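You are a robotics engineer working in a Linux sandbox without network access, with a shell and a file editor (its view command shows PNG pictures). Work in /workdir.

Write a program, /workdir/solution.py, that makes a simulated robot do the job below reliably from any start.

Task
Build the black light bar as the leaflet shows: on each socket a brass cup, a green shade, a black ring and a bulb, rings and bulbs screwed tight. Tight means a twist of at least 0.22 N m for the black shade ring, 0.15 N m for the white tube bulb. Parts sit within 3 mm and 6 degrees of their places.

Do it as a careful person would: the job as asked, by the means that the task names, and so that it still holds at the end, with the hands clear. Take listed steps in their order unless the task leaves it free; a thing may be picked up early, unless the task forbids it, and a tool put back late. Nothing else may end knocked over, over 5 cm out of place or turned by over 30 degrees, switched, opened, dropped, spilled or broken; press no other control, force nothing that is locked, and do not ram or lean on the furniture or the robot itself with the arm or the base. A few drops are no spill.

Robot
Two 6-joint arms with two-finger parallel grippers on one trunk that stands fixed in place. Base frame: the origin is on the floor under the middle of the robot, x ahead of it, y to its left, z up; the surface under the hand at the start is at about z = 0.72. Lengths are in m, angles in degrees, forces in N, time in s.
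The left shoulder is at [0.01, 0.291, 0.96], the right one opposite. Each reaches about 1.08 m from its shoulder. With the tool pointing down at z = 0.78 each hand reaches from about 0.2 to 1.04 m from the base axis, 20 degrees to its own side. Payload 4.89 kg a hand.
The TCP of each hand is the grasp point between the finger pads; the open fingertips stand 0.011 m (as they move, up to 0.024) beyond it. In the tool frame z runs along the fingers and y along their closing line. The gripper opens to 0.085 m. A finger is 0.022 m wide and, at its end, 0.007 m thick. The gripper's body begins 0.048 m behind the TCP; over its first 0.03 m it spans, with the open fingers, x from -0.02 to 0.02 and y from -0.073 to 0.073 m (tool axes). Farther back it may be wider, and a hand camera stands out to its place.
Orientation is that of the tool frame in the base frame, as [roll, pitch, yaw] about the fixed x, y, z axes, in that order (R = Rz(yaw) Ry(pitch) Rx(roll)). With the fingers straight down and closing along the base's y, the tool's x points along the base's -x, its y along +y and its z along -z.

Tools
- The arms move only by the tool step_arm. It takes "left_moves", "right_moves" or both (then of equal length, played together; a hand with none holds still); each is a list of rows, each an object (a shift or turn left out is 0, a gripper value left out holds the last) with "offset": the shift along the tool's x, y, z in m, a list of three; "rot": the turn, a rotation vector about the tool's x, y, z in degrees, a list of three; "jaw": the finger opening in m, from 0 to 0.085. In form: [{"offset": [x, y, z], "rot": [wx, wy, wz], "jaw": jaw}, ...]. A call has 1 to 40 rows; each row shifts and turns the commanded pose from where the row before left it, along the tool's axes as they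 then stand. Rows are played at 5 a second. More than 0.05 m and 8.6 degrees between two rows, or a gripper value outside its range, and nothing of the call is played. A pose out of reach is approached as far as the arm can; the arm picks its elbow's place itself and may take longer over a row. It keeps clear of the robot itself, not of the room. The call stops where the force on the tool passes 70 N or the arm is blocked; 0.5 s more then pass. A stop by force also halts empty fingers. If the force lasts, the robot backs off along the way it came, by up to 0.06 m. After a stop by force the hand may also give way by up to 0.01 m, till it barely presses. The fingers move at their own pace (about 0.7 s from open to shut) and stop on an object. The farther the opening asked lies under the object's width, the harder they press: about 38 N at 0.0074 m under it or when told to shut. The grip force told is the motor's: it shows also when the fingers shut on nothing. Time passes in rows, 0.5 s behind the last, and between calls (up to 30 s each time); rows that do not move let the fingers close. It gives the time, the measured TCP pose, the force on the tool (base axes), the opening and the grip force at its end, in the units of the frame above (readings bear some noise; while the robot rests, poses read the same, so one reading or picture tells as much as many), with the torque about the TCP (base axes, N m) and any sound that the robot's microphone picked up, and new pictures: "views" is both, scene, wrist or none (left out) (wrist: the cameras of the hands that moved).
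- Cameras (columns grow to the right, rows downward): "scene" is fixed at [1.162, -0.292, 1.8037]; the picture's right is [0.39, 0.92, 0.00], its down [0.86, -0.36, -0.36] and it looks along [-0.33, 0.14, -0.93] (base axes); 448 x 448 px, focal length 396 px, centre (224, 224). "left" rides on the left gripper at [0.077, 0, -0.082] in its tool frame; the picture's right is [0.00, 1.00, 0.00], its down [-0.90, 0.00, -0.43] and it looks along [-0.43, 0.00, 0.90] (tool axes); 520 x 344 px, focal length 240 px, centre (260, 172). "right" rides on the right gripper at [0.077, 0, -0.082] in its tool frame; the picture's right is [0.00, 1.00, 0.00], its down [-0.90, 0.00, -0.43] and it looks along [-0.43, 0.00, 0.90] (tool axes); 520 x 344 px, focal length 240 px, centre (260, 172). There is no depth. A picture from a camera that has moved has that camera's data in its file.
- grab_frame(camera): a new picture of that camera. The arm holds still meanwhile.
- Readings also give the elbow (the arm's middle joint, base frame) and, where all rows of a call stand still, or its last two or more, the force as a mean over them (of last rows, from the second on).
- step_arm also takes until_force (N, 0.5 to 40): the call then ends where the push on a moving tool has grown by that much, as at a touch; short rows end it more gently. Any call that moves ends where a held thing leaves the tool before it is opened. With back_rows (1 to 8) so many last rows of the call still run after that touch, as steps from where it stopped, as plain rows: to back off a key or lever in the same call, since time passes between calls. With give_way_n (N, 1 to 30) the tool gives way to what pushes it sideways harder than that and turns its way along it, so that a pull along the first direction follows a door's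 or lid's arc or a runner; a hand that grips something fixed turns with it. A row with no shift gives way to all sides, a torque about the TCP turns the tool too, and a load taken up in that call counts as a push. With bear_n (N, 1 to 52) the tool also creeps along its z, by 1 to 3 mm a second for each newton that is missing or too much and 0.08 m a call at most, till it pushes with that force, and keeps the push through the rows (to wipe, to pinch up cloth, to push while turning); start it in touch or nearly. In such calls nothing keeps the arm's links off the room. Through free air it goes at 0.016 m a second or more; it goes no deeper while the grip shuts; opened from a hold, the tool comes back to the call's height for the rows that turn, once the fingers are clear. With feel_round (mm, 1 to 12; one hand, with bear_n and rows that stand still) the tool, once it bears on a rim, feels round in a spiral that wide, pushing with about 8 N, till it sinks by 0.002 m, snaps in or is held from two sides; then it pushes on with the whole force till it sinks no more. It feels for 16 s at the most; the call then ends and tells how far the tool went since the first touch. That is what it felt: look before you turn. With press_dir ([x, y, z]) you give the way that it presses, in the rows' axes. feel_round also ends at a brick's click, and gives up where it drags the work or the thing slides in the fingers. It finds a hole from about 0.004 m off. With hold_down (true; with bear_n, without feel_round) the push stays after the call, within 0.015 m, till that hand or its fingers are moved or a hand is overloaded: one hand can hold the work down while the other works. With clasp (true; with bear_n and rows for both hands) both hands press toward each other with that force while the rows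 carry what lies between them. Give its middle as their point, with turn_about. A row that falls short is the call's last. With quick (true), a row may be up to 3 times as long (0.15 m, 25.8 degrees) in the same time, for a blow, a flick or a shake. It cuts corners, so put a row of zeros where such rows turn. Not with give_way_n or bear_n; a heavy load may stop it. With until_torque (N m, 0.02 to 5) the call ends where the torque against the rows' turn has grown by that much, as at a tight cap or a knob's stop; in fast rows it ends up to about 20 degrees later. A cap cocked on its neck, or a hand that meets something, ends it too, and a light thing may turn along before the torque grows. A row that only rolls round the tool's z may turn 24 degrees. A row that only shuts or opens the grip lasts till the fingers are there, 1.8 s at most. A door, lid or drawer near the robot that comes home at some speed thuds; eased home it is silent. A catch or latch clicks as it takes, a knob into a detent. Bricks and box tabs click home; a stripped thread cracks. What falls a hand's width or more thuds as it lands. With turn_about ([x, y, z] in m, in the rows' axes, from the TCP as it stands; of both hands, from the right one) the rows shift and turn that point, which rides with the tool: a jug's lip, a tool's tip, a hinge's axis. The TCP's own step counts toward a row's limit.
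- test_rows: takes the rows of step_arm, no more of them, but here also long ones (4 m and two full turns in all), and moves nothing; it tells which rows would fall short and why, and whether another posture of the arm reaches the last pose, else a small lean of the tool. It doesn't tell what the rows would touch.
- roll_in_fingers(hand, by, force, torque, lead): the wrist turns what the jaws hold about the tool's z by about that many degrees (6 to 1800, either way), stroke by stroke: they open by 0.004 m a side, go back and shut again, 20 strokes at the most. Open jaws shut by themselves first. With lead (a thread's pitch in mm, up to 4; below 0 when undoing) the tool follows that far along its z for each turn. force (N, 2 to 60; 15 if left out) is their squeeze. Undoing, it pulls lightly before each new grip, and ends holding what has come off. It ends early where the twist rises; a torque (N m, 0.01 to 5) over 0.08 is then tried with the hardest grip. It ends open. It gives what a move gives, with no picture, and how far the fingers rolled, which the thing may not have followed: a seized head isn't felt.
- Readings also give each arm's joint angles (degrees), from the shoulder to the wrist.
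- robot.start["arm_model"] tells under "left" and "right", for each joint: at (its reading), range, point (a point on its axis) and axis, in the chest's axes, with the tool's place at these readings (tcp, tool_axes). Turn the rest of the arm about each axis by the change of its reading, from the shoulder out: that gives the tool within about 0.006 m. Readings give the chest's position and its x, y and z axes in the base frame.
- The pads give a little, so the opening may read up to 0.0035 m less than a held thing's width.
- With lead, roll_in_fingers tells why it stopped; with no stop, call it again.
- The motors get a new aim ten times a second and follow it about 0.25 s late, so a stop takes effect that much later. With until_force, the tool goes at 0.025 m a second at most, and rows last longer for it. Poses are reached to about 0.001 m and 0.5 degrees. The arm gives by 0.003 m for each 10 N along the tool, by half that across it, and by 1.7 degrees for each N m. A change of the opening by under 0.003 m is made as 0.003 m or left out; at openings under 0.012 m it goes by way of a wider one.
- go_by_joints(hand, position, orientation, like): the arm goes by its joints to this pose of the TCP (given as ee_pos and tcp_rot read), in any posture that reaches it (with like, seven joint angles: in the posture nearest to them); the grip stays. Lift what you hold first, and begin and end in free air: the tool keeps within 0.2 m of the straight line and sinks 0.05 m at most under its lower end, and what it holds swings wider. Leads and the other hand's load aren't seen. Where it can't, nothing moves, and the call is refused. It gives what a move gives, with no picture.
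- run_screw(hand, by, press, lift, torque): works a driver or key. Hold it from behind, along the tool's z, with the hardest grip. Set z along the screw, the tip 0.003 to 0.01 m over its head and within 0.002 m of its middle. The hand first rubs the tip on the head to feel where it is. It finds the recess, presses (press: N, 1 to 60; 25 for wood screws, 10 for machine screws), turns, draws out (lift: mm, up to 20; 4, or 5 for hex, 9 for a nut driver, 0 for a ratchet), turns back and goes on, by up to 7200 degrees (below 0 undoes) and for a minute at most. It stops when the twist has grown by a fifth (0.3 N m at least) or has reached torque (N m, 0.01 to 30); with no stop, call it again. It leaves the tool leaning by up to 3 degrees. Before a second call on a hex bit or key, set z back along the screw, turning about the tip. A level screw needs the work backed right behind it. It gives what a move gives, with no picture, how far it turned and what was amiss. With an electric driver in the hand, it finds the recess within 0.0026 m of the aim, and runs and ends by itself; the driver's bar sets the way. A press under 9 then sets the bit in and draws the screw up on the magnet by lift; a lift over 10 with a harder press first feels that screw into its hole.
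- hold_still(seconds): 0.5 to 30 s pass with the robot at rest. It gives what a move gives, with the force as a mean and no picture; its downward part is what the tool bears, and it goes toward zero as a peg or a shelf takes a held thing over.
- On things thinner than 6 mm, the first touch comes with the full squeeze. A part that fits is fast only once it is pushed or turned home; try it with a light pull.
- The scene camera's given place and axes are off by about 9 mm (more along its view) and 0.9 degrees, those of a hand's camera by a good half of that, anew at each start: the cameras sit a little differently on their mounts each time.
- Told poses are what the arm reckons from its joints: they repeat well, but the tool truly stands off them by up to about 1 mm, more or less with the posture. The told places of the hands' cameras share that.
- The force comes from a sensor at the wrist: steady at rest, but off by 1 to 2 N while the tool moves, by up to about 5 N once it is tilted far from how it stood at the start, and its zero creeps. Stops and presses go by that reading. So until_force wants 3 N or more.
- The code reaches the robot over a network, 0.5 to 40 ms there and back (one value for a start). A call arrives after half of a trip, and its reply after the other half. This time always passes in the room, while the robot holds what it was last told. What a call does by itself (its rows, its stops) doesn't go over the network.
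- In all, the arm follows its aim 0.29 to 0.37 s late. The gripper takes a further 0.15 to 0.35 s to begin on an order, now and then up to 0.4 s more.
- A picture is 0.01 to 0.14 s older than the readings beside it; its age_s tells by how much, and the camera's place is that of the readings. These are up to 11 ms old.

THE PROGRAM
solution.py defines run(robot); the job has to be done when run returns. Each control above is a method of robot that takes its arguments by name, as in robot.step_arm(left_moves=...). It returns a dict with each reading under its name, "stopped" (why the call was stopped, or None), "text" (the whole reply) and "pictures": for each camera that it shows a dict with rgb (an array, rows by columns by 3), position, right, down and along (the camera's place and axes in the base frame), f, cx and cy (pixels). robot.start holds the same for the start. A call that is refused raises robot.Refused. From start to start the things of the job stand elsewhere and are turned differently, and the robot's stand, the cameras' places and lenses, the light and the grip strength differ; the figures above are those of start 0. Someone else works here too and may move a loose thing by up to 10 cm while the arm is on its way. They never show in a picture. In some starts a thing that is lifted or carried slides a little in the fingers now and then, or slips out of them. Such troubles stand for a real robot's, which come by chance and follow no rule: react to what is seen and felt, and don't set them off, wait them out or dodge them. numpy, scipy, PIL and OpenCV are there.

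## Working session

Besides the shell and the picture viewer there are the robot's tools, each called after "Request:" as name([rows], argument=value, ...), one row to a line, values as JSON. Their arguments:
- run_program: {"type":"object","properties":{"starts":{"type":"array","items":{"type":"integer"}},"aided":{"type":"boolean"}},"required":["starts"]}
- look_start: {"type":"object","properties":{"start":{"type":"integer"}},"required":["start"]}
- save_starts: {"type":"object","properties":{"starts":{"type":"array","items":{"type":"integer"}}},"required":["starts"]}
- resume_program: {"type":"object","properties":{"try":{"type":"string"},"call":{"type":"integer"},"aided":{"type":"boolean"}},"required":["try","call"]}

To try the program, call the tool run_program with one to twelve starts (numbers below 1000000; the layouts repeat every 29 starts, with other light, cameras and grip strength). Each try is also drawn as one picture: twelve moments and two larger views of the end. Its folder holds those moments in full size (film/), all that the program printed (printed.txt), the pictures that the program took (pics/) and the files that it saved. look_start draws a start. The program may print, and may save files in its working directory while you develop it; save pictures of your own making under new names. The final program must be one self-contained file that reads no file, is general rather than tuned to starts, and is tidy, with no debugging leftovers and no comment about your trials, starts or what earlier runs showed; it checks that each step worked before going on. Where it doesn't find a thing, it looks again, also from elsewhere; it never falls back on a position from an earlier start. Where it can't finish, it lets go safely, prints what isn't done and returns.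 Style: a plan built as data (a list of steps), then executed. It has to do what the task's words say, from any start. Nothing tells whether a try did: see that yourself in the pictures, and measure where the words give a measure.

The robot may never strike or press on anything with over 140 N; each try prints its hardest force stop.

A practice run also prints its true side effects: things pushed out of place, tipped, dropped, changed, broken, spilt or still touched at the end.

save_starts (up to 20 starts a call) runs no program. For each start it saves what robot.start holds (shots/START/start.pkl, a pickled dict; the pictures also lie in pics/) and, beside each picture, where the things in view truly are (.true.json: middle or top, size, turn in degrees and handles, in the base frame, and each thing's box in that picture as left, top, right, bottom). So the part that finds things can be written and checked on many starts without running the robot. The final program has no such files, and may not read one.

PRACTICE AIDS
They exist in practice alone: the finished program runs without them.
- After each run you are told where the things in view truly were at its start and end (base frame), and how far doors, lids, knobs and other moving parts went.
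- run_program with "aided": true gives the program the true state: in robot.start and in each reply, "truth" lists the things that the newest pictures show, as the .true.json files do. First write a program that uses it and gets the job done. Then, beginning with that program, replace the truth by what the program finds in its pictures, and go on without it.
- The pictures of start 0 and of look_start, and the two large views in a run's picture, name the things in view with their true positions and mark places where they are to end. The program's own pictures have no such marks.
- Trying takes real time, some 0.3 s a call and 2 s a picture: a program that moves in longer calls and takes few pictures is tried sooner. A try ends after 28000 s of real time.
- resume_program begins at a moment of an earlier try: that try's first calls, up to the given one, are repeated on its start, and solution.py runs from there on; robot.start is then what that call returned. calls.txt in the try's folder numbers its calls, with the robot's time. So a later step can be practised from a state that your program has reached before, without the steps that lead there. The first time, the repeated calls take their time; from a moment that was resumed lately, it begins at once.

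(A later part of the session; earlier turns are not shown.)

```bash
cd /workdir && cat src/a_shapes.py src/b_arm.py
```

```text
"""Build the three-light bar: on every socket a cup, a shade, a ring and a bulb.

The hand cameras, calibrated on the sockets, show where everything is. Grasps and
paths are chosen against a model of the room, parts are seated by feel, and every
step is checked before the next.
Lengths are in metres, angles in degrees, poses are 4x4 matrices in the base frame.
"""

from copy import copy
from dataclasses import dataclass, field
from itertools import combinations, islice, permutations, product
from typing import NamedTuple

import cv2
import numpy as np
from scipy.spatial.transform import Rotation

X, Y, Z = np.eye(3)
TABLE = 0.72
SOCKETS = (-0.15, 0.0, 0.15)
SOCKET_TOP = 0.074
BLOCK_HOLES = (-0.085, 0.0, 0.085)


class Trouble(Exception):
    """A step did not go as planned."""


# --------------------------------------------------------------------------- poses

def unit(vectors):
    return vectors / np.maximum(np.linalg.norm(vectors, axis=-1, keepdims=True), 1e-12)


def frame(axes=np.eye(3), origin=(0.0, 0.0, 0.0)):
    axes, origin = np.asarray(axes, float), np.asarray(origin, float)
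    pose = np.zeros(np.broadcast_shapes(axes.shape[:-2], origin.shape[:-1]) + (4, 4))
    pose[..., :3, :3], pose[..., :3, 3], pose[..., 3, 3] = axes, origin, 1.0
    return pose


def shift(offset):
    return frame(origin=offset)


def turn(axis, degrees):
    return frame(Rotation.from_rotvec(np.multiply.outer(np.radians(degrees), axis)).as_matrix())


def place(pose, points):
    """Points given in the pose's frame, in the outer frame."""
    return np.asarray(points) @ pose[:3, :3].T + pose[:3, 3]


def local(pose, points):
    """Points given in the outer frame, in the pose's frame."""
    return (np.asarray(points) - pose[:3, 3]) @ pose[:3, :3]


def angle(a, b):
    return np.degrees(np.arccos(np.clip(unit(a) @ unit(b), -1.0, 1.0)))


def swing(a, b):
    """The shortest turn that takes direction a to direction b."""
    return turn(unit(np.cross(a, b)), angle(a, b))


def about(point, motion):
    return shift(point) @ motion @ shift(-np.asarray(point))


def gap(a, b):
    """Distance and angle between two poses."""
    turned = Rotation.from_matrix(a[:3, :3].T @ b[:3, :3]).magnitude()
    return np.linalg.norm(a[:3, 3] - b[:3, 3]), np.degrees(turned)


# -------------------------------------------------------------------------- shapes

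# How the inner side of an edge differs from its outer side, as weights on log(r, g, b).
BRIGHT = np.array([1.0, 1.0, 1.0]) / 3
DARK = -BRIGHT
WARM = np.array([0.6, 0.0, -0.6])
EITHER = np.zeros(3)


class Edges(NamedTuple):
    """Points on edges, with the edge's run, its outer side and its colour step."""
    points: np.ndarray
    runs: np.ndarray
    outs: np.ndarray
    cues: np.ndarray

    @staticmethod
    def join(pieces):
        return Edges(*(np.concatenate([np.broadcast_to(p[i], p[0].shape) for p in pieces]) for i in range(4)))

    def only(self, which):
        return Edges(*(column[which] for column in self))


def spokes(angles):
    return np.stack([np.cos(angles), np.sin(angles), np.zeros_like(angles)], -1)


def circle_edges(radius, height, side, cue):
    radial = spokes(np.linspace(0, 2 * np.pi, 48, endpoint=False))
    return radius * radial + height * Z, np.cross(Z, radial), side * radial, cue


class Lathe:
    """A solid of revolution about z; outer runs up its outside, inner back down its inside."""

    CELL = 0.0005

    def __init__(self, outer, inner, cue, circles=(), at=(0, 0, 0)):
        self.outer, self.cue, self.at = np.array(outer, float), cue, np.array(at, float)
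        self.circles = [circle_edges(*circle) for circle in circles]
        section = np.array(list(outer) + list(inner), float)
        self.corner = np.array([-0.02, section[:, 1].min() - 0.03])
        size = np.ceil((section.max(0) + 0.03 - self.corner) / self.CELL).astype(int)
        section[section[:, 0] == 0, 0] = self.corner[0]
        solid = np.zeros(size[::-1], np.uint8)
        cv2.fillPoly(solid, [np.rint((section - self.corner) / self.CELL).astype(np.int32)], 1)
        outside, inside = (cv2.distanceTransform(m, cv2.DIST_L2, cv2.DIST_MASK_PRECISE) for m in (1 - solid, solid))
        self.field = (outside - np.maximum(inside - 1, 0)).T * self.CELL

    def distance(self, points):
        points = points - self.at
        cell = (np.stack([np.hypot(points[..., 0], points[..., 1]), points[..., 2]], -1) - self.corner) / self.CELL
        inside = np.clip(cell, 0, np.array(self.field.shape) - 1)
        index = np.rint(inside).astype(int)
        near, beyond = self.field[index[..., 0], index[..., 1]], np.linalg.norm(cell - inside, axis=-1) * self.CELL
        return np.where(beyond > 0, np.hypot(near + beyond * 0.8, beyond * 0.6), near)

    def edges(self, eye):
        eye = eye - self.at
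        runs = np.diff(self.outer, axis=0)
        normals = np.vstack([(0, -1), unit(runs[:, ::-1] * (1, -1)), (0, 1)])
        pieces = list(self.circles)
        for (radius, height), below, above in zip(self.outer, normals, normals[1:]):
            if below[0] * above[1] > below[1] * above[0]:
                points, along, radial, _ = circle_edges(radius, height, 1, self.cue)
                faces = [n[0] * radial + n[1] * Z for n in (below, above)]
                front = [((eye - points) * face).sum(1) > 0 for face in faces]
                rim = front[0] != front[1]
                pieces.append((points[rim], along[rim], (faces[0] + faces[1])[rim], self.cue))
        bearing, away = np.arctan2(eye[1], eye[0]), max(np.hypot(eye[0], eye[1]), 1e-9)
        for start, run, (out, up) in zip(self.outer, runs, normals[1:]):
            cosine = (start[0] - up / out * (eye[2] - start[1])) / away
            if abs(cosine) < 1:
                count = int(np.hypot(*run) / 0.003) + 1
                rings = start + run * ((np.arange(count) + 0.5) / count)[:, None]
                for radial in spokes(bearing + np.arccos(cosine) * np.array([1, -1])):
                    pieces.append((rings[:, :1] * radial + rings[:, 1:] * Z, run[0] * radial + run[1] * Z,
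                                   out * radial + up * Z, self.cue))
        edges = Edges.join(pieces)
        return edges._replace(points=edges.points + self.at)


class Box:
    """A box; its edges are its outline as seen from the eye, and the circles on its top."""

    def __init__(self, half, pose, cue=None, holes=()):
        self.half, self.pose, self.cue, self.holes = np.array(half, float), pose, cue, holes

    def distance(self, points):
        over = np.abs(local(self.pose, points)) - self.half
        return np.linalg.norm(np.maximum(over, 0), axis=-1) + np.minimum(over.max(-1), 0)

    def edges(self, eye):
        eye, axes = local(self.pose, eye), np.eye(3)
        pieces = [(np.zeros((0, 3)), X, X, EITHER)]
        for run in range(3 if self.cue is not None else 0):
            a, b = axes[run - 1], axes[run - 2]
            along = np.arange(-self.half[run] + 0.006, self.half[run] - 0.005, 0.01)[:, None] * axes[run]
            for one, two in ((a, b), (a, -b), (-a, b), (-a, -b)):
                corner = (one + two) * self.half
                if ((eye - corner) @ one > 0) != ((eye - corner) @ two > 0):
                    pieces.append((corner + along, axes[run], one + two, self.cue))
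        for centre, radius in self.holes:
            points, along, radial, cue = circle_edges(radius, self.half[2], 1, DARK)
            pieces.append(((points + centre)[::3], along[::3], radial[::3], cue))
        points, runs, outs, cues = Edges.join(pieces)
        return Edges(place(self.pose, points), runs @ self.pose[:3, :3].T, outs @ self.pose[:3, :3].T, cues)


def socket_shape(offset):
    return Lathe([(0.019, 0.025), (0.0188, 0.072), (0.018, SOCKET_TOP)],
                 [(0.0138, SOCKET_TOP), (0.0138, 0.052), (0, 0.052), (0, 0.025)],
                 BRIGHT, [(0.0138, SOCKET_TOP, -1, BRIGHT)], at=(offset, 0, 0))


class Kind(NamedTuple):
    """A sort of thing: its solids, its middle's height, its reach from there, its search grid."""
    solids: list
    middle: float
    size: float
    grid: float
    turn_step: float


KINDS = {
    "cup": Kind([Lathe([(0.0265, 0.0008), (0.0266, 0.0243), (0.0253, 0.026)], [(0.0197, 0.026), (0.0197, 0)],
                       WARM, [(0.0197, 0.026, -1, EITHER), (0.0199, 0, -1, WARM)])], 0.013, 0.031, 0.0035, 15),
    "shade": Kind([Lathe([(0.038, 0), (0.052, 0.008), (0.0607, 0.02), (0.0626, 0.03), (0.0625, 0.043)],
                         [(0.06, 0.044), (0.06, 0.031), (0.057, 0.021), (0.049, 0.01), (0.037, 0.003),
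                          (0.02, 0.003), (0.02, 0)],
                         EITHER, [(0.0598, 0.044, 1, BRIGHT), (0.0201, 0.0025, -1, BRIGHT)])], 0.022, 0.067, 0.007, 15),
    "ring": Kind([Lathe([(0.0272, 0.0005), (0.0272, 0.0154)], [(0.0192, 0.016), (0.0192, 0)],
                        DARK, [(0.0271, 0.0154, 1, EITHER), (0.0192, 0.0158, -1, EITHER), (0.0193, 0.0002, -1, DARK)])],
                 0.008, 0.029, 0.0035, 15),
    "bulb": Kind([Lathe([(0.009, 0.0012), (0.0126, 0.005), (0.0128, 0.024), (0.0138, 0.028), (0.0225, 0.046),
                         (0.0225, 0.087), (0.0154, 0.098), (0.0086, 0.1025)], [(0, 0.103), (0, 0)],
                        BRIGHT)], 0.0515, 0.054, 0.007, 18),
    "bar": Kind([Box((0.21, 0.05, 0.0125), shift((0, 0, 0.0125)))] + [socket_shape(s) for s in SOCKETS],
                0.037, 0.22, 0.008, 4),
    "socket": Kind([socket_shape(0)], 0.05, 0.032, 0.0035, 360),
    "block": Kind([Box((0.125, 0.03, 0.012), shift((0, 0, 0.012)), WARM, [((h, 0, 0), 0.014) for h in BLOCK_HOLES])],
                  0.012, 0.13, 0.01, 6),
    "leaflet": Kind([Box((0.21, 0.151, 0.002), shift((0, -0.022, 0.133)) @ turn(X, 60.6), BRIGHT),
                     Box((0.21, 0.096, 0.002), shift((0, 0, 0.002))),
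                     Box((0.14, 0.04, 0.08), shift((0, 0.05, 0.08)))], 0.133, 0.27, 0.016, 6),
}


@dataclass(eq=False)
class Thing:
    """A thing in the room. Its pose is at the middle of its foot, with z along its axis."""
    kind: str
    pose: np.ndarray
    proven: bool = False                        # whether a hand's camera has shown it well
    socket: int = None                          # the socket that it is on
    seated: bool = False                        # whether it sits there as it should
    refused: set = field(default_factory=set)   # the sockets whose thread doesn't take it
    rolled: float = 0.0                         # how far it has been screwed
    tight: bool = False

    @property
    def axis(self):
        return self.pose[:3, 2]

    @property
    def middle(self):
        return place(self.pose, KINDS[self.kind].middle * Z)

    @property
    def dim(self):
        """Whether it is a black ring on the table, whose edges are too faint to know it by."""
        return self.kind == "ring" and self.middle[2] < TABLE + 0.03

    def distance(self, points):
        points = local(self.pose, points)
        return np.min([solid.distance(points) for solid in KINDS[self.kind].solids], axis=0)

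    def edges(self, eye):
        """The edges that show from the eye, their outs square to the line of sight."""
        points, runs, outs, cues = Edges.join([s.edges(local(self.pose, eye)) for s in KINDS[self.kind].solids])
        points, runs, outs = place(self.pose, points), runs @ self.pose[:3, :3].T, outs @ self.pose[:3, :3].T
        across = unit(np.cross(runs, points - eye))
        if self.kind == "bulb" and self.pose[2, 3] > TABLE + 0.035:     # it may stand before a shade that is whiter
            cues = 0 * cues
        return Edges(points, runs, across * np.sign((across * outs).sum(1))[:, None], cues)

    def balls(self):
        """Centres and radii of balls that cover a part."""
        if self.kind == "bulb":
            heights, radii = np.array([(0.012, 0.015), (0.032, 0.018), (0.05, 0.023), (0.066, 0.023), (0.081, 0.024)]).T
            return place(self.pose, heights[:, None] * Z), radii
        bands = {"cup": [(0.021, 0.006, 0.008), (0.021, 0.02, 0.008)], "ring": [(0.021, 0.008, 0.009)],
                 "shade": [(0.032, 0.009, 0.011), (0.048, 0.019, 0.012), (0.054, 0.036, 0.011)]}[self.kind]
        radial = spokes(np.linspace(0, 2 * np.pi, 14, endpoint=False))
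        centres = np.concatenate([r * radial + h * Z for r, h, _ in bands])
        return place(self.pose, centres), np.repeat([b[2] for b in bands], len(radial))


def lying(kind):
    """The pose of a part that lies on its side on the table, with its middle over the origin."""
    height, tilt = {"bulb": (0.022, 93), "cup": (0.027, 90), "ring": (0.027, 90)}[kind]
    return shift((0, 0, TABLE + height)) @ turn(Y, tilt) @ shift(-KINDS[kind].middle * Z)


STANDING = shift(TABLE * Z)


def yawed(kind, rest, span=360):
    return turn(Z, np.arange(0.0, span, KINDS[kind].turn_step)) @ rest


def usual_rests(kind):
    """The poses in which a thing is laid out on the table."""
    if kind in ("block", "leaflet"):
        return yawed(kind, STANDING, 180 if kind == "block" else 360)
    return yawed(kind, lying(kind)) if kind == "bulb" else STANDING[None]


def slants(kind):
    """Poses at every slant in which a part may stay when it has fallen onto something, a little over the table."""
    tilts = {"shade": (0, 20, 40), "bulb": (68, 90, 112)}.get(kind, (0, 25, 47, 68, 90))
    step = 18 if kind == "bulb" else 26
    axes = [turn(Z, yaw) @ turn(Y, tilt) for tilt in tilts
            for yaw in np.linspace(0, 360, int(360 / step * np.sin(np.radians(tilt))) + 1, endpoint=False)]
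    return shift((TABLE + 0.035) * Z) @ np.array(axes) @ shift(-KINDS[kind].middle * Z)


# ----------------------------------------------------------------------- arm model

def finger_tip(jaw):
    """How far the fingertips stand beyond the TCP at this opening."""
    return np.sqrt(0.0571 ** 2 - (jaw / 2 - 0.005) ** 2) - 0.0325


def hand_balls(jaw):
    """Balls that cover the hand, in the tool frame: x, y, z, radius and the room that each needs."""
    face, tip = jaw / 2, finger_tip(jaw)
    finger = [(x, face + 0.0037, tip - back, 0.0037, 0.0012) for x in (-0.008, 0, 0.008) for back in (0.003, 0.011)]
    finger += [(x, face + 0.007, tip - 0.019, 0.0075, 0.0015) for x in (-0.005, 0.005)]
    finger += [(0, face + 0.011, tip - 0.033, 0.013, 0.002), (0, face + 0.015, tip - 0.05, 0.018, 0.0012),
               (0, 0.036 + 0.2 * jaw, -0.064, 0.021, 0.005), (0, 0.02, -0.069, 0.021, 0.002),
               (0, 0.038, -0.088, 0.026, 0.006)]
    body = [(0, 0, z, 0.042, 0.008) for z in (-0.105, -0.135, -0.17, -0.205)]
    lug = [(-0.04, 0, -0.098, 0.026, 0.004), (-0.035, 0, -0.125, 0.026, 0.004)]
    camera = [(0.077, 0, -0.092, 0.028, 0.006), (0.05, 0, -0.11, 0.018, 0.006)]
    return np.array(finger + [(x, -y, z, r, m) for x, y, z, r, m in finger] + body + lug + camera)


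class Arm:
    """Kinematics of one arm, elbow up. The left arm is the mirror image of the right one."""

    UPPER, FORE, INSET, LINK, REACH = 0.425, 0.392, 0.134, 0.1, 0.242
    LOW = np.array([-60, -80, 8, -40, 22, -171])
    HIGH = np.array([100, 100, 156, 235, 158, 171])
    PARKED = np.array([-30.0, -28.0, 120.0, 92.0, 90.0, -30.0])
    LONG_LINKS = 15     # so many of its balls cover the upper arm and the forearm

    def __init__(self, side, base):
        self.side, self.base = side, np.array(base, float)
        self.mirror = np.array([1.0, -1.0 if side == "left" else 1.0, 1.0])

    def joints(self, poses):
        """Joint angles for tool poses; a pose that is out of reach gives angles out of range."""
        axes = poses[..., :3, :3] * np.outer(self.mirror, self.mirror)
        x, z = axes[..., 0], axes[..., 2]
        wrist = (poses[..., :3, 3] - self.base) * self.mirror - self.REACH * z
        inset = np.minimum(self.INSET / np.hypot(wrist[..., 0], wrist[..., 1]), 1)
        q1 = np.arctan2(wrist[..., 1], wrist[..., 0]) - np.arcsin(inset)
        ahead = spokes(q1)
        inward = np.cross(Z, ahead)
        link = unit(np.cross(z, inward))
        end = wrist - self.LINK * link
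        out, up = (end * ahead).sum(-1), end[..., 2]
        bend = (out ** 2 + up ** 2 - self.UPPER ** 2 - self.FORE ** 2) / (2 * self.UPPER * self.FORE)
        q3 = np.where(inset < 1, np.arccos(np.clip(bend, -1, 1)), np.pi)
        q2 = np.arctan2(out, up) - np.arctan2(self.FORE * np.sin(q3), self.UPPER + self.FORE * np.cos(q3))
        q4 = q2 + q3 + np.arctan2(link[..., 2], (link * ahead).sum(-1))
        q5 = np.arccos(np.clip((z * inward).sum(-1), -1, 1))
        q6 = np.arctan2((np.cross(x, link) * z).sum(-1), -(link * x).sum(-1))
        return np.degrees(np.stack([q1, q2, q3, q4, q5, q6], -1))

    def skeleton(self, joints):
        """Tool poses, and the elbow, the forearm's end, the arm's inward side and the wrist link."""
        q1, q2, q3, q4, q5, q6 = (np.radians(joints[..., i, None]) for i in range(6))
        ahead = spokes(q1[..., 0])
        inward = np.cross(Z, ahead)
        elbow = self.UPPER * (np.sin(q2) * ahead + np.cos(q2) * Z)
        end = elbow + self.FORE * (np.sin(q2 + q3) * ahead + np.cos(q2 + q3) * Z)
        link = np.cos(q4 - q2 - q3) * ahead + np.sin(q4 - q2 - q3) * Z
        z = np.cos(q5) * inward + np.sin(q5) * np.cross(inward, link)
        x = -np.cos(q6) * link - np.sin(q6) * np.cross(z, link)
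        tcp = end + self.INSET * inward + self.LINK * link + self.REACH * z
        m = self.mirror
        axes = np.stack([x, np.cross(z, x), z], -1) * np.outer(m, m)
        return frame(axes, self.base + tcp * m), self.base + elbow * m, self.base + end * m, inward * m, link * m

    def tool(self, joints):
        return self.skeleton(joints)[0]

    def in_range(self, joints):
        return ((joints >= self.LOW) & (joints <= self.HIGH)).all(-1)

    def balls(self, joints, hand):
        """Centres of balls that cover arm and hand, their radii with the room they need, and the hand's room to its arm."""
        tool, elbow, end, inward, link = self.skeleton(joints)
        wrist = end + self.INSET * inward
        upper = [(0.4, 0.054, 0), (0.55, 0.054, 0), (0.7, 0.054, 0), (0.85, 0.054, 0.016), (0.97, 0.059, 0.023)]
        fore = [(0.14, 0.044, 0.018), (0.26, 0.044, 0.008)] + [(t, 0.044, 0) for t in (0.38, 0.5, 0.62, 0.74, 0.86)]
        arm = [(self.base + (elbow - self.base) * t + 0.138 * inward, *size) for t, *size in upper]
        arm += [(elbow + inward * v, 0.059, 0.011) for v in (0.02, 0.085)]
        arm += [(elbow + (end - elbow) * t + 0.007 * inward, *size) for t, *size in fore]
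        arm += [(end + inward * v, 0.048, bulge) for v, bulge in ((-0.013, 0.006), (0.025, 0.017), (0.09, 0.008))]
        arm += [(wrist + link * d, 0.047, 0.008) for d in (-0.015, 0.045, 0.1)]
        arm += [(wrist + link * self.LINK - 0.02 * tool[..., :3, 2], 0.046, 0.006)]
        carried = np.einsum("...ij,nj->...ni", tool[..., :3, :3], hand[:, :3]) + tool[..., None, :3, 3]
        links = np.stack([ball[0] for ball in arm], -2)
        radii, bulges = np.array([ball[1:] for ball in arm]).T      # the housings touch farther out than the tubes
        large = hand[:, 3] > 0.01
        apart = np.linalg.norm(carried[..., large, None, :] - links[..., None, :self.LONG_LINKS, :], axis=-1)
        own = (apart - hand[large, 3, None] - radii[:self.LONG_LINKS]).min((-1, -2)) - 0.02
        return np.concatenate([links, carried], -2), np.r_[radii + bulges + 0.004, hand[:, 3] + hand[:, 4]], own


class Room:
    """What is known of the room: the things on the table, the places to keep out of, and spots of bare table."""

    SQUEEZE = 0.003     # so much of the room that a ball needs may be given up, at a cost

    def __init__(self, arms):
        self.arms = arms
        self.things, self.bounds, self.spots = [], [], np.zeros((0, 3))
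        self.doubt = 0.02       # how far off their places may be, as long as the cameras aren't calibrated
        self.hitches = []       # tool poses on the way to which a hand met something unforeseen
        self.stand = [Box((0.15, 0.7, 0.4), shift((0.06, 0, 0.41))), Box((0.07, 0.04, 0.6), shift((0.03, 0, 1.4)))]
        self.idle = {a.side: [b.balls(b.PARKED, hand_balls(0.085))[:2] for b in arms if b is not a][0] for a in arms}

    def all(self, kind):
        return [thing for thing in self.things if thing.kind == kind]

    def without(self, thing):
        return [other for other in self.things if other is not thing]

    def loose(self, kind):
        return [thing for thing in self.all(kind) if not thing.seated]

    def seated(self, kind):
        return [thing for thing in self.all(kind) if thing.seated]

    def on_table(self):
        return [thing for thing in self.things if thing.kind in PARTS and thing.socket is None]

    def in_the_way(self, part):
        """Whether a part is on a socket, or touches the bar or what is built on it."""
        centres, radii = part.balls()
        built = [thing for thing in self.things if thing.kind == "bar" or thing.socket is not None]
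        return part in built or any((thing.distance(centres) < radii + 0.001).any() for thing in built)

    def open_to(self, part):
        """The sockets that still need such a part and have not refused this one."""
        taken = {other.socket for other in self.all(part.kind) if other is not part}
        free = [socket for socket in range(len(SOCKETS)) if socket not in taken]
        return [socket for socket in free if socket not in part.refused] or free

    def note_refusal(self, part):
        """The thread of its socket doesn't take this part; if that leaves it no socket, the earlier verdicts are doubted."""
        part.refused.add(part.socket)
        if part.refused.issuperset(self.open_to(part)):
            part.refused = {part.socket}

    @property
    def bar(self):
        return self.all("bar")[0]

    def seat(self, socket, height):
        """The upright pose on a socket's axis, this high over the table."""
        return self.bar.pose @ shift((SOCKETS[socket], 0, height))

    def move_bar(self, pose):
        """Put the bar somewhere else, with all that is on it."""
        motion = pose @ np.linalg.inv(self.bar.pose)
        for thing in self.things:
            if thing.kind == "bar" or thing.socket is not None:
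                thing.pose = motion @ thing.pose

    def space(self, centres, radii, without=()):
        """The room left around balls, as far as 0.03 m."""
        room = np.minimum(centres[..., 2] - TABLE - radii, 0.03)
        radii = np.broadcast_to(radii, room.shape)
        for box in self.bounds:
            room = np.minimum(room, box.distance(centres) - radii)
        for thing in self.things:
            if thing not in without:
                near = np.abs(centres - thing.middle).max(-1) < KINDS[thing.kind].size + radii + 0.03
                if near.any():
                    room[near] = np.minimum(room[near], thing.distance(centres[near]) - radii[near])
        return room

    def clearance(self, arm, joints, hand, without=()):
        """The least room around an arm in each of these postures; below zero where it would touch."""
        centres, radii, own = arm.balls(joints, hand)
        room = self.space(centres, radii + self.doubt, without).min(-1)
        bulky = radii > 0.03
        centres, radii = centres[..., bulky, :], radii[bulky]
        for box in self.stand:
            room = np.minimum(room, (box.distance(centres) - radii).min(-1))
        others, other_radii = self.idle[arm.side]
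        others, other_radii = others[other_radii > 0.03], other_radii[other_radii > 0.03]
        squares = (centres ** 2).sum(-1)[..., None] + (others ** 2).sum(-1) - 2 * centres @ others.T
        apart = np.sqrt(np.maximum(squares, 0)) - radii[:, None] - other_radii
        return np.minimum(np.minimum(room, own), apart.min((-1, -2)) - 0.01)

    def strain(self, arm, tracks, hand, without=()):
        """How awkward it is to pass through each row of tool poses; infinite where it can't be done."""
        joints = arm.joints(tracks)
        cost = np.full(len(tracks), np.inf)
        room, able = np.ones(tracks.shape[:2]), arm.in_range(joints).all(-1)
        for stage in range(tracks.shape[1]):
            if able.any():
                room[able, stage] = self.clearance(arm, joints[able, stage], hand, without)
                able &= room[:, stage] > -self.SQUEEZE
        q = joints[able]
        posture = (np.maximum(35 - q[..., 2], 0) / 25 + np.maximum(q[..., 2] - 140, 0) / 25
                   + np.maximum(np.abs(q[..., 4] - 90) - 35, 0) / 25 + (np.abs(q[..., 5]) / 170) ** 2 * 0.4)
        hemmed_in = np.maximum(1 - room[able, -1] / 0.014, 0)       # at the last pose, from which the arm travels on
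        squeezed = np.maximum(-room[able].min(-1) / self.SQUEEZE, 0)
        cost[able] = posture.max(-1) + self.tightness(arm, q, hand, without) + 2 * hemmed_in + 3 * squeezed
        for hitch in self.hitches:
            cost += 3 * (np.abs(tracks - hitch) * (1, 1, 1, 12) < 0.35).all((-1, -2)).any(-1)
        return cost

    def tightness(self, arm, joints, hand, without):
        """A cost that grows as anything but the table comes near the arm or the hand."""
        if not len(joints):
            return 0.0
        centres, radii, own = arm.balls(joints[:, 0], hand)
        room = self.space(centres, radii, without)
        by_table = (radii < 0.02) & (np.abs(room - (centres[..., 2] - TABLE - radii)) < 1e-9)
        wanted = np.where(radii > 0.03, 0.03, 0.008)
        return 2 * (np.maximum(1 - np.where(by_table, 1, room) / wanted, 0) ** 2).max(-1)

    def passable(self, arm, start, end, hand, without, spare):
        """Whether the straight way in joint space keeps clear, with this much room to spare away from its ends."""
        way = np.linspace(start, end, int(np.abs(end - start).max() / 1.5) + 3)
        room = self.clearance(arm, way, hand, without)
        travel = np.linalg.norm(np.diff(arm.tool(way)[:, :3, 3], axis=0), axis=1)
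        gone = np.r_[0, np.cumsum(travel)]
        need = np.minimum(np.minimum(room[0] + 0.1 * gone, room[-1] + 0.1 * (gone[-1] - gone)) - 0.002, spare)
        return bool((room >= need).all())

    def route(self, arm, start, end, hand, without=()):
        """Joint postures that lead from start to end, by the lowest free way that is found."""
        def stops(joints):
            tool = arm.tool(joints)
            back = unit((arm.base - tool[:3, 3]) * (1, 1, 0))
            sides = [back * way for way in (0, 0.04, 0.1, 0.2, -0.03)] + [np.cross(Z, back) * way for way in (-0.03, 0.03)]
            moves = [(up, side) for up in (0.025, 0.05, 0.08, 0.12, 0.18, 0.26) for side in sides]
            vias = arm.joints(shift([up * Z + side for up, side in moves]) @ tool)
            costs = np.array([up + 0.7 * np.linalg.norm(side) for up, side in moves])[arm.in_range(vias)]
            vias = vias[arm.in_range(vias)]
            roomy = self.clearance(arm, vias, hand, without) > 0.011 if len(vias) else []
            return [(0.0, joints)] + list(zip(costs[roomy], vias[roomy]))

        known = {}

        def free(a, b, spare):
            key = (a.tobytes(), b.tobytes(), spare)
            if key not in known:
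                known[key] = a is b or self.passable(arm, a, b, hand, without, spare)
            return known[key]

        if free(start, end, 0.012):
            return [start, end]
        pairs = sorted(((c + d, a, b) for (c, a), (d, b) in product(stops(start), stops(end))), key=lambda pair: pair[0])
        upright = [[np.array([q1, -5, 85, 80, 90, (start[5] + end[5]) / 2])] for q1 in ((start[0] + end[0]) / 2, 10)]
        for spare, middle, (_, a, b) in product((0.012, 0.001), [[], *upright], pairs):
            way = [a, *middle, b]
            if free(start, a, spare) and free(b, end, spare) and all(free(p, q, 0.012) for p, q in zip(way, way[1:])):
                return [start, *way, end]
        raise Trouble(f"no free way for the {arm.side} arm")
```

```bash
cd /workdir && cat src/c_plan.py
```

```text
# ------------------------------------------------------------------ grasp planning

class Part(NamedTuple):
    """How a part is held and where it ends. Heights are those of its foot over the table."""
    width: float        # across the grip
    set_down: float     # where it comes to rest when put on its socket
    home: float         # where it is when the job is done
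    pitch: float = 0.0  # of its thread, in mm
    twist: float = 0.0  # that it is tightened with, in N m

    @property
    def thread(self):
        """The turn that takes it from where it is set down to where it is home."""
        return (self.set_down - self.home) / self.pitch * 360_000


PARTS = {
    "cup": Part(0.054, 0.025, 0.025),
    "shade": Part(0.005, 0.051, 0.051),
    "ring": Part(0.0545, 0.063, 0.054, 3.0, 0.42),
    "bulb": Part(0.045, 0.0625, 0.0525, 3.6, 0.32),
}
SLEEVES = ("cup", "ring")                    # plain tubes, which may fall over and roll
SCREWING = {"ring": 0.0075, "bulb": 0.054}   # the fingertips' height over the part's foot
BULB_BASE = 0.026                            # the width of a bulb's screw base
WALL_GRIP = 0.0435                           # how much narrower a cup or a ring is when held by its wall
GRIP_SLACK = 0.0038                          # how far the opening may differ from the width of what it holds
SEAT_SLACK = 0.005                           # how far a height that is seen or felt may be off
STROKE_START = -60                           # the wrist's roll where screwing begins
STAGING = 2.5                                # what a stop on the table is reckoned to cost
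HOVER = 0.085
SPINS = turn(Z, np.arange(0, 360, 6.0))


class Grasp(NamedTuple):
    pose: np.ndarray    # of the tool, in the part's frame
    width: float        # of what is between the fingers
    opening: float      # on the way there
    cost: float
    sets: bool          # whether a part that is held so can be set on a socket


def grip_pose(width, pitch, height, depth, side=0.0):
    """The tool, pitched about its closing line, with its fingertips this far past a point of the part."""
    return shift((0, side, height)) @ turn(Y, 180 + pitch) @ shift((depth - finger_tip(width)) * Z)


def grasps(kind, pose):
    """The ways to hold a part that rests in this pose, best first, each good at any spin about its axis."""
    part, upright, found = PARTS[kind], pose[2, 2] > 0.8, []

    def add(cost, *grip, width=part.width):
        held = grip_pose(width, *grip)
        for play, extra in ((0.0155, 0.0), (0.008, 0.6))[:1 if kind == "shade" else 2]:
            found.append(Grasp(held, width, width + play, cost + extra, held[2, 2] < -0.4 and width == part.width))

    if kind == "shade":
        for pitch, side in product((0, -12, 12, -24, 24), (0.061, -0.061)):
            add(abs(pitch) / 20, pitch, 0.037, 0.009, side)
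    elif upright and kind == "bulb":
        for pitch in (36, -36, 43, -43, 50, -50, 57):       # steep enough to lay it down with
            add((abs(pitch) - 36) / 50, pitch, 0.072, 0.011)
    elif upright:
        for pitch in range(-42, 43, 7):
            lean, depth = np.radians(abs(pitch)), 0.0075 if abs(pitch) > 25 else 0.014 if kind == "cup" else 0.009
            tips = 0.0052 if kind == "cup" else 0.0032
            add((pitch / 25) ** 2 + abs(pitch) / 50, pitch, tips + depth * np.cos(lean) + 0.011 * np.sin(lean), depth)
        for pitch, sign in product((9, 18, *range(27, 46, 3)), (1, -1)):    # by the rim or the wall, for reach or room
            rim = sign * pitch, 2 * KINDS[kind].middle, 0.005 if pitch > 25 else 0.008
            add(pitch / 10 + 1, *rim)
            for side in (0.0215, -0.0215):
                add(pitch / 10 + 4, *rim, side, width=part.width - WALL_GRIP)
    else:
        pitches = (36, 43, 50, 57, 64, 72, 81, 90, 102, 114, 124, 133, 142)
        for pitch, sign, depth in product(pitches, (1, -1), (0.011, 0.0045)):
            cost = 0.3 * (sign < 0) + 0.8 * (depth < 0.01)
            if kind == "bulb":
                add(cost, sign * pitch, 0.068, depth)
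                add(cost + 0.3, sign * pitch, 0.056, depth)
                add(cost + 0.9, sign * pitch, 0.078, depth)
                add(cost + 2.0, sign * pitch, 0.013, depth, width=BULB_BASE)
            else:
                add(cost, sign * pitch, KINDS[kind].middle, depth)
                add(cost + 0.3, sign * pitch, KINDS[kind].middle + 0.008, depth)    # this leaves room to stand it up
    return sorted(found, key=lambda grasp: grasp.cost)


def way_out(tools):
    """The steepest way up that keeps a part between the fingers."""
    closing = tools[..., :3, 1]
    return unit(Z - closing * closing[..., 2:])


def table_tracks(tools):
    """Tool poses on the way between a part on the table and the hover over it."""
    return np.stack([shift(way_out(tools) * rise) @ tools for rise in (0, 0.02, 0.045, HOVER)], 1)


def socket_tracks(kind, tools):
    """Tool poses on the way between a part set down on its socket and the hover over it."""
    top = SOCKET_TOP - PARTS[kind].set_down + 0.015
    return np.stack([shift(rise * Z) @ tools for rise in (0, top / 2, top)], 1)


def release_opening(kind):
    return PARTS[kind].width + 0.009


class Move(NamedTuple):
    """One carry: who takes what how, and where the tool is at the pick and at the set-down."""
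    cost: float
    arm: Arm
    thing: Thing
    grasp: Grasp
    pick: np.ndarray
    drop: np.ndarray
    socket: int = None


def cheapest(moves):
    return min((move for move in moves if move and np.isfinite(move.cost)), key=lambda move: move.cost, default=None)


class Planner:
    """Chooses carries and screwing postures that are in reach and clear of everything."""

    def __init__(self, room):
        self.room = room

    def picks(self, arm, poses, grasp, without):
        """For each pose of a part on the table: the cost of taking it with this grasp, and the tool's pose."""
        tools = poses[:, None] @ SPINS @ grasp.pose
        cost = np.where((tools[..., 2, 2] < -0.5) & (np.abs(tools[..., 2, 1]) < 0.62), 5 * tools[..., 2, 1] ** 2, np.inf)
        able = np.isfinite(cost)
        cost[able] += self.room.strain(arm, table_tracks(tools[able]), hand_balls(grasp.opening), without)
        best = np.arange(len(poses)), cost.argmin(1)
        return cost[best] + grasp.cost, tools[best]

    def pick(self, arm, thing, grasp):
        cost, tools = self.picks(arm, thing.pose[None], grasp, (thing,))
        return cost[0], tools[0]

    def set_on(self, arm, thing, hold, socket, like=None):
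        """The cost and the tool's pose for setting a part on a socket, the tool being at hold in the part's frame."""
        tools = self.room.seat(socket, PARTS[thing.kind].set_down) @ SPINS @ hold
        cost = self.room.strain(arm, socket_tracks(thing.kind, tools), hand_balls(release_opening(thing.kind)), (thing,))
        if like is not None:
            cost += np.array([gap(like, tool)[1] for tool in tools]) / 60
        return cost.min(), tools[cost.argmin()]

    def best_socket(self, arm, thing, hold, sockets):
        """Of these sockets the easiest, the tool's pose there, and the mean cost of all; None if none is in reach."""
        options = [(*self.set_on(arm, thing, hold, socket), socket) for socket in sockets]
        cost, drop, socket = min(options, key=lambda option: option[0], default=(np.inf, None, None))
        if np.isfinite(cost):
            return socket, drop, max(cost, np.mean([min(option[0], 2 * STAGING) for option in options]))
        return None

    def direct(self, thing, sockets):
        """The best single carry of a part to one of these sockets, with a grasp that suits the others too; or None."""
        best = None
        for grasp in grasps(thing.kind, thing.pose):
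            if best and grasp.cost > best.cost:
                break
            for arm in self.room.arms if grasp.sets else ():
                taking, pick = self.pick(arm, thing, grasp)
                goal = np.isfinite(taking) and self.best_socket(arm, thing, grasp.pose, sockets)
                if goal:
                    socket, drop, setting = goal
                    best = cheapest([best, Move(taking + setting, arm, thing, grasp, pick, drop, socket)])
        return best

    def free_rests(self, thing, count=40):
        """Poses in which a part could rest on open places of the table."""
        spots, others = self.room.spots, self.room.without(thing) + self.room.bounds
        room = np.min([other.distance(spots + (TABLE + 0.015) * Z) for other in others], axis=0)
        chosen = []
        for index in np.argsort(-room):
            if room[index] > KINDS[thing.kind].size + 0.01 and len(chosen) < count:
                if all(np.linalg.norm(spots[index] - spot) > 0.055 for spot in chosen):
                    chosen.append(spots[index])
        return (shift(np.reshape(chosen, (-1, 1, 3))) @ usual_rests(thing.kind)).reshape(-1, 4, 4)

    def onward(self, thing, rests, sockets):
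        """What it would cost to bring a part from each of these resting poses to one of the sockets."""
        cost = np.full(len(rests), np.inf)
        for arm in self.room.arms if len(rests) else ():
            ways = [(self.best_socket(arm, thing, grasp.pose, sockets), grasp) for grasp in grasps(thing.kind, rests[0])
                    if grasp.sets and grasp.cost < 0.7]
            ways = [(goal[2], grasp) for goal, grasp in ways if goal]
            for setting, grasp in sorted(ways, key=lambda way: way[0] + way[1].cost)[:4]:
                cost = np.minimum(cost, setting + self.picks(arm, rests, grasp, (thing,))[0])
        return cost

    def aside(self, thing, sockets=(), later=None):
        """The best carry of a part to another place on the table, from where it can later go to one of the sockets."""
        rests, moves = self.free_rests(thing), []
        extra = np.linalg.norm(rests[:, :3, 3] - thing.middle, axis=1)
        if sockets:
            extra += (later or self).onward(thing, rests, sockets)
        best = np.argsort(extra)[:min(np.isfinite(extra).sum(), 150)]
        for arm in self.room.arms if len(best) else ():
            ways = [(*self.pick(arm, thing, grasp), grasp) for grasp in grasps(thing.kind, thing.pose)]
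            for taking, pick, grasp in sorted(ways, key=lambda way: way[0])[:8]:
                if np.isfinite(taking):
                    cost, drops = self.picks(arm, rests[best], grasp, (thing,))
                    cost += extra[best] - grasp.cost
                    moves.append(Move(STAGING + taking + cost.min(), arm, thing, grasp, pick, drops[cost.argmin()]))
        return cheapest(moves)

    def choose_top(self, part):
        """Cups and rings are alike at both ends, so one that has fallen over is taken by the end that is easier."""
        def cost(pose):
            part.pose, sockets = pose, self.room.open_to(part)
            move = self.direct(part, sockets) or self.aside(part, sockets)
            return move.cost if move else np.inf

        if part.kind in SLEEVES and part.socket is None and part.axis[2] < 0.8:
            part.pose = min(part.pose, part.pose @ about(KINDS[part.kind].middle * Z, turn(X, 180)), key=cost)

    def shared_out(self, parts, sockets):
        """Share the parts out among the sockets at the least cost: each with its socket and its carry, if it has one."""
        moves = {(part, socket): self.direct(part, [socket]) for part in parts for socket in sockets}
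        cost = {key: min(move.cost, 2 * STAGING) if move else 2 * STAGING for key, move in moves.items()}
        order = min(permutations(sockets, len(parts)), key=lambda order: sum(cost[key] for key in zip(parts, order)))
        return [(part, [socket], moves[part, socket]) for part, socket in zip(parts, order)]

    def next_move(self, kind):
        """The next carry that brings a part of this kind nearer to a socket. One that is in the way comes first."""
        room = self.room
        parts = [part for part in room.loose(kind) if room.in_the_way(part)][:1] or room.loose(kind)
        if not parts:
            raise Trouble(f"a {kind} is missing")
        for part in parts:
            self.choose_top(part)
        if kind == "bulb":      # which socket's thread takes a bulb shows only when it is set in
            options = [(part, room.open_to(part), self.direct(part, room.open_to(part))) for part in parts]
        else:
            options = self.shared_out(parts, room.open_to(parts[0]))
        for part, sockets, move in sorted(options, key=lambda option: option[2].cost if option[2] else np.inf):
            if not move or move.cost > STAGING + 1:
                move = cheapest([move, self.aside(part, sockets)])
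            if move:
                return move
        move = cheapest(self.aside(other) for other in room.on_table()
                        if any(0 < np.linalg.norm(other.middle - part.middle) < 0.12 for part in parts))
        if not move:
            raise Trouble(f"no {kind} can be reached")
        return move

    def early_move(self):
        """A carry that takes a part from where the shades, once they are on, would bar the way to it; or None."""
        room = copy(self.room)
        room.things = [thing for thing in room.things if thing.kind != "shade"]
        room.things += [Thing("shade", room.seat(socket, PARTS["shade"].home)) for socket in range(len(SOCKETS))]
        later, parts = Planner(room), room.loose("ring") + room.loose("bulb")
        for part in parts:
            cost = np.inf
            for grasp, arm in product(grasps(part.kind, part.pose), room.arms):
                if cost > STAGING:
                    cost = min(cost, later.picks(arm, part.pose[None], grasp, parts)[0][0] - grasp.cost / 2)
            move = self.aside(part, [1], later) if cost > STAGING else None
            if move and move.cost < cost + 2 * STAGING:
                return move
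        return None

    def over_socket(self, thing):
        """The arm and the tool's pose for screwing a part: along its axis, or leaning a little to gain reach."""
        part, height, options = PARTS[thing.kind], thing.pose[2, 3] - self.room.bar.pose[2, 3], []
        for arm in self.room.arms:
            hand = hand_balls(part.width + 0.008)
            tool = self.room.seat(thing.socket, height) @ grip_pose(part.width, 0, SCREWING[thing.kind], 0)
            outward = unit((tool[:3, 3] - arm.base) * (1, 1, 0))
            for lean in (0, 1.5, 3, 4.5, 6):
                tools = about(tool[:3, 3], turn(np.cross(outward, Z), lean)) @ tool @ SPINS
                tracks = np.stack([shift(rise * Z) @ tools for rise in (part.home - height, 0, 0.035)], 1)
                joints = arm.joints(tracks)
                if arm.in_range(joints).all(-1).any():
                    roll = joints[:, 0, 5]
                    cost = self.room.strain(arm, tracks[np.abs(roll) < 130], hand, (thing,)).max()
                    options.append((cost + lean / 2, arm, tools[np.abs(roll - STROKE_START).argmin()]))
        cost, arm, tool = min(options, key=lambda option: option[0], default=(np.inf, None, None))
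        if not np.isfinite(cost):
            raise Trouble(f"the {thing.kind} on socket {thing.socket + 1} can't be reached from above")
        return arm, tool

    def kept(self, move, before):
        """The same carry for a part that has turned out to be a little off its former pose, or None if it won't do."""
        thing, hand = move.thing, hand_balls(move.grasp.opening)
        pick = thing.pose @ np.linalg.inv(before) @ move.pick
        strain = self.room.strain(move.arm, table_tracks(pick[None]), hand, (thing,))[0]
        return move._replace(pick=pick) if strain < move.cost + 1 else None

    def set_down(self, arm, thing, holds):
        """The tool's pose for laying a held part on the table near by, by the first of these holds that allows it."""
        rests = self.free_rests(thing)
        for grasp in holds:
            cost, tools = self.picks(arm, rests, grasp, (thing,))
            if np.isfinite(cost).any():
                return tools[(cost + 3 * np.linalg.norm(rests[:, :3, 3] - thing.middle, axis=1)).argmin()]
        raise Trouble(f"there is no place to put the {thing.kind} down")

    def viewpoints(self, hand, target, distance):
        """Tool poses, well clear of everything, from which a hand's camera looks at a point; and their costs."""
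        leans = np.array([turn(Y, 180 + pitch) @ turn(X, roll) for pitch in (-20, 0, 20, 40) for roll in (-20, 0, 20)])
        tools = (SPINS[::3, None] @ leans).reshape(-1, 4, 4)
        tools = shift(target - tools[:, :3, :3] @ place(hand.camera, distance * Z)) @ tools
        tools = tools[(tools @ hand.camera)[:, 2, 2] < -0.72]
        cost = self.room.strain(hand.arm, tools[:, None], hand.balls())
        tools, cost = tools[np.isfinite(cost)], cost[np.isfinite(cost)]
        roomy = self.room.clearance(hand.arm, hand.arm.joints(tools), hand.balls()) > 0.029
        return tools[roomy], cost[roomy]

    def vantage(self, hands, target, distance=0.3, unlike=None):
        """The hand and the tool's pose for an easy slanting view of a point, unlike a given view if need be; or None."""
        views = []
        for hand in hands:
            for tool, cost in zip(*self.viewpoints(hand, target, distance)):
                sight = (tool @ hand.camera)[:3, 2]
                cost += abs(angle(sight, -Z) - 25) / 40 - (angle(sight, target - unlike.eye) / 40 if unlike else 0)
                views.append((cost, hand, tool))
        return min(views, key=lambda view: view[0])[1:] if views else None

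    def calibration_views(self, hand):
        """Tool poses that show the sockets from near and far, and from directions as different as may be."""
        tops = np.array([self.room.seat(socket, SOCKET_TOP + 0.003)[:3, 3] for socket in range(len(SOCKETS))])
        chosen = []
        for socket, distance in ((0, 0.2), (2, 0.2), (1, 0.2), (0, 0.32), (2, 0.32), (1, 0.32), (1, 0.26)):
            tools, cost = self.viewpoints(hand, tops[socket], distance)
            hidden = np.array([(~hand.sight(tool).shows(tops, self.room.all("leaflet"))).sum() for tool in tools])
            novelty = np.array([min([gap(other, tool)[1] for other in chosen] + [90]) for tool in tools])
            if (hidden < 2).any():
                chosen.append(tools[np.where(hidden < 2, np.sqrt(novelty) - cost - hidden, -np.inf).argmax()])
        return sorted(chosen, key=lambda tool: hand.arm.joints(tool)[5])

    def peek(self, hand, hover, merit):
        """Of the free poses round about the hover, the one that has the most merit and isn't far off."""
        tools = shift([away * way + up * Z for away in (0.03, 0.06, 0.09) for up in (0.01, 0.04, 0.07)
                       for way in spokes(np.arange(8) * np.pi / 4)]) @ hover
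        joints = hand.arm.joints(tools)
        able = hand.arm.in_range(joints)
        able[able] = self.room.clearance(hand.arm, joints[able], hand.balls(), (hand.held,)) > 0.008
        return max(tools[able], key=lambda tool: merit(tool) - 2 * gap(tool, hover)[0], default=hover)

    def part_view(self, hand, hover, thing):
        """The hover over a part or, if the fingers hide much of the part there, a pose near it."""
        def merit(tool):
            return hand.sight(tool).share(thing, self.room.things)

        tool = self.peek(hand, hover, merit)
        return tool if merit(hover) < 0.7 * merit(tool) else hover

    def socket_view(self, hand, hover, socket):
        """A pose near the hover from which the camera sees the socket past the part in the hand."""
        def merit(tool):
            held = Thing(hand.held.kind, tool @ np.linalg.inv(hand.hold))
            return hand.sight(tool).shows(rim, others + [held], 0.002).mean()

        rim = place(self.room.seat(socket, SOCKET_TOP), 0.019 * spokes(np.arange(12) * np.pi / 6))
        others = [thing for thing in self.room.without(hand.held) if thing.kind != "bar"]
        return self.peek(hand, hover, merit)
```

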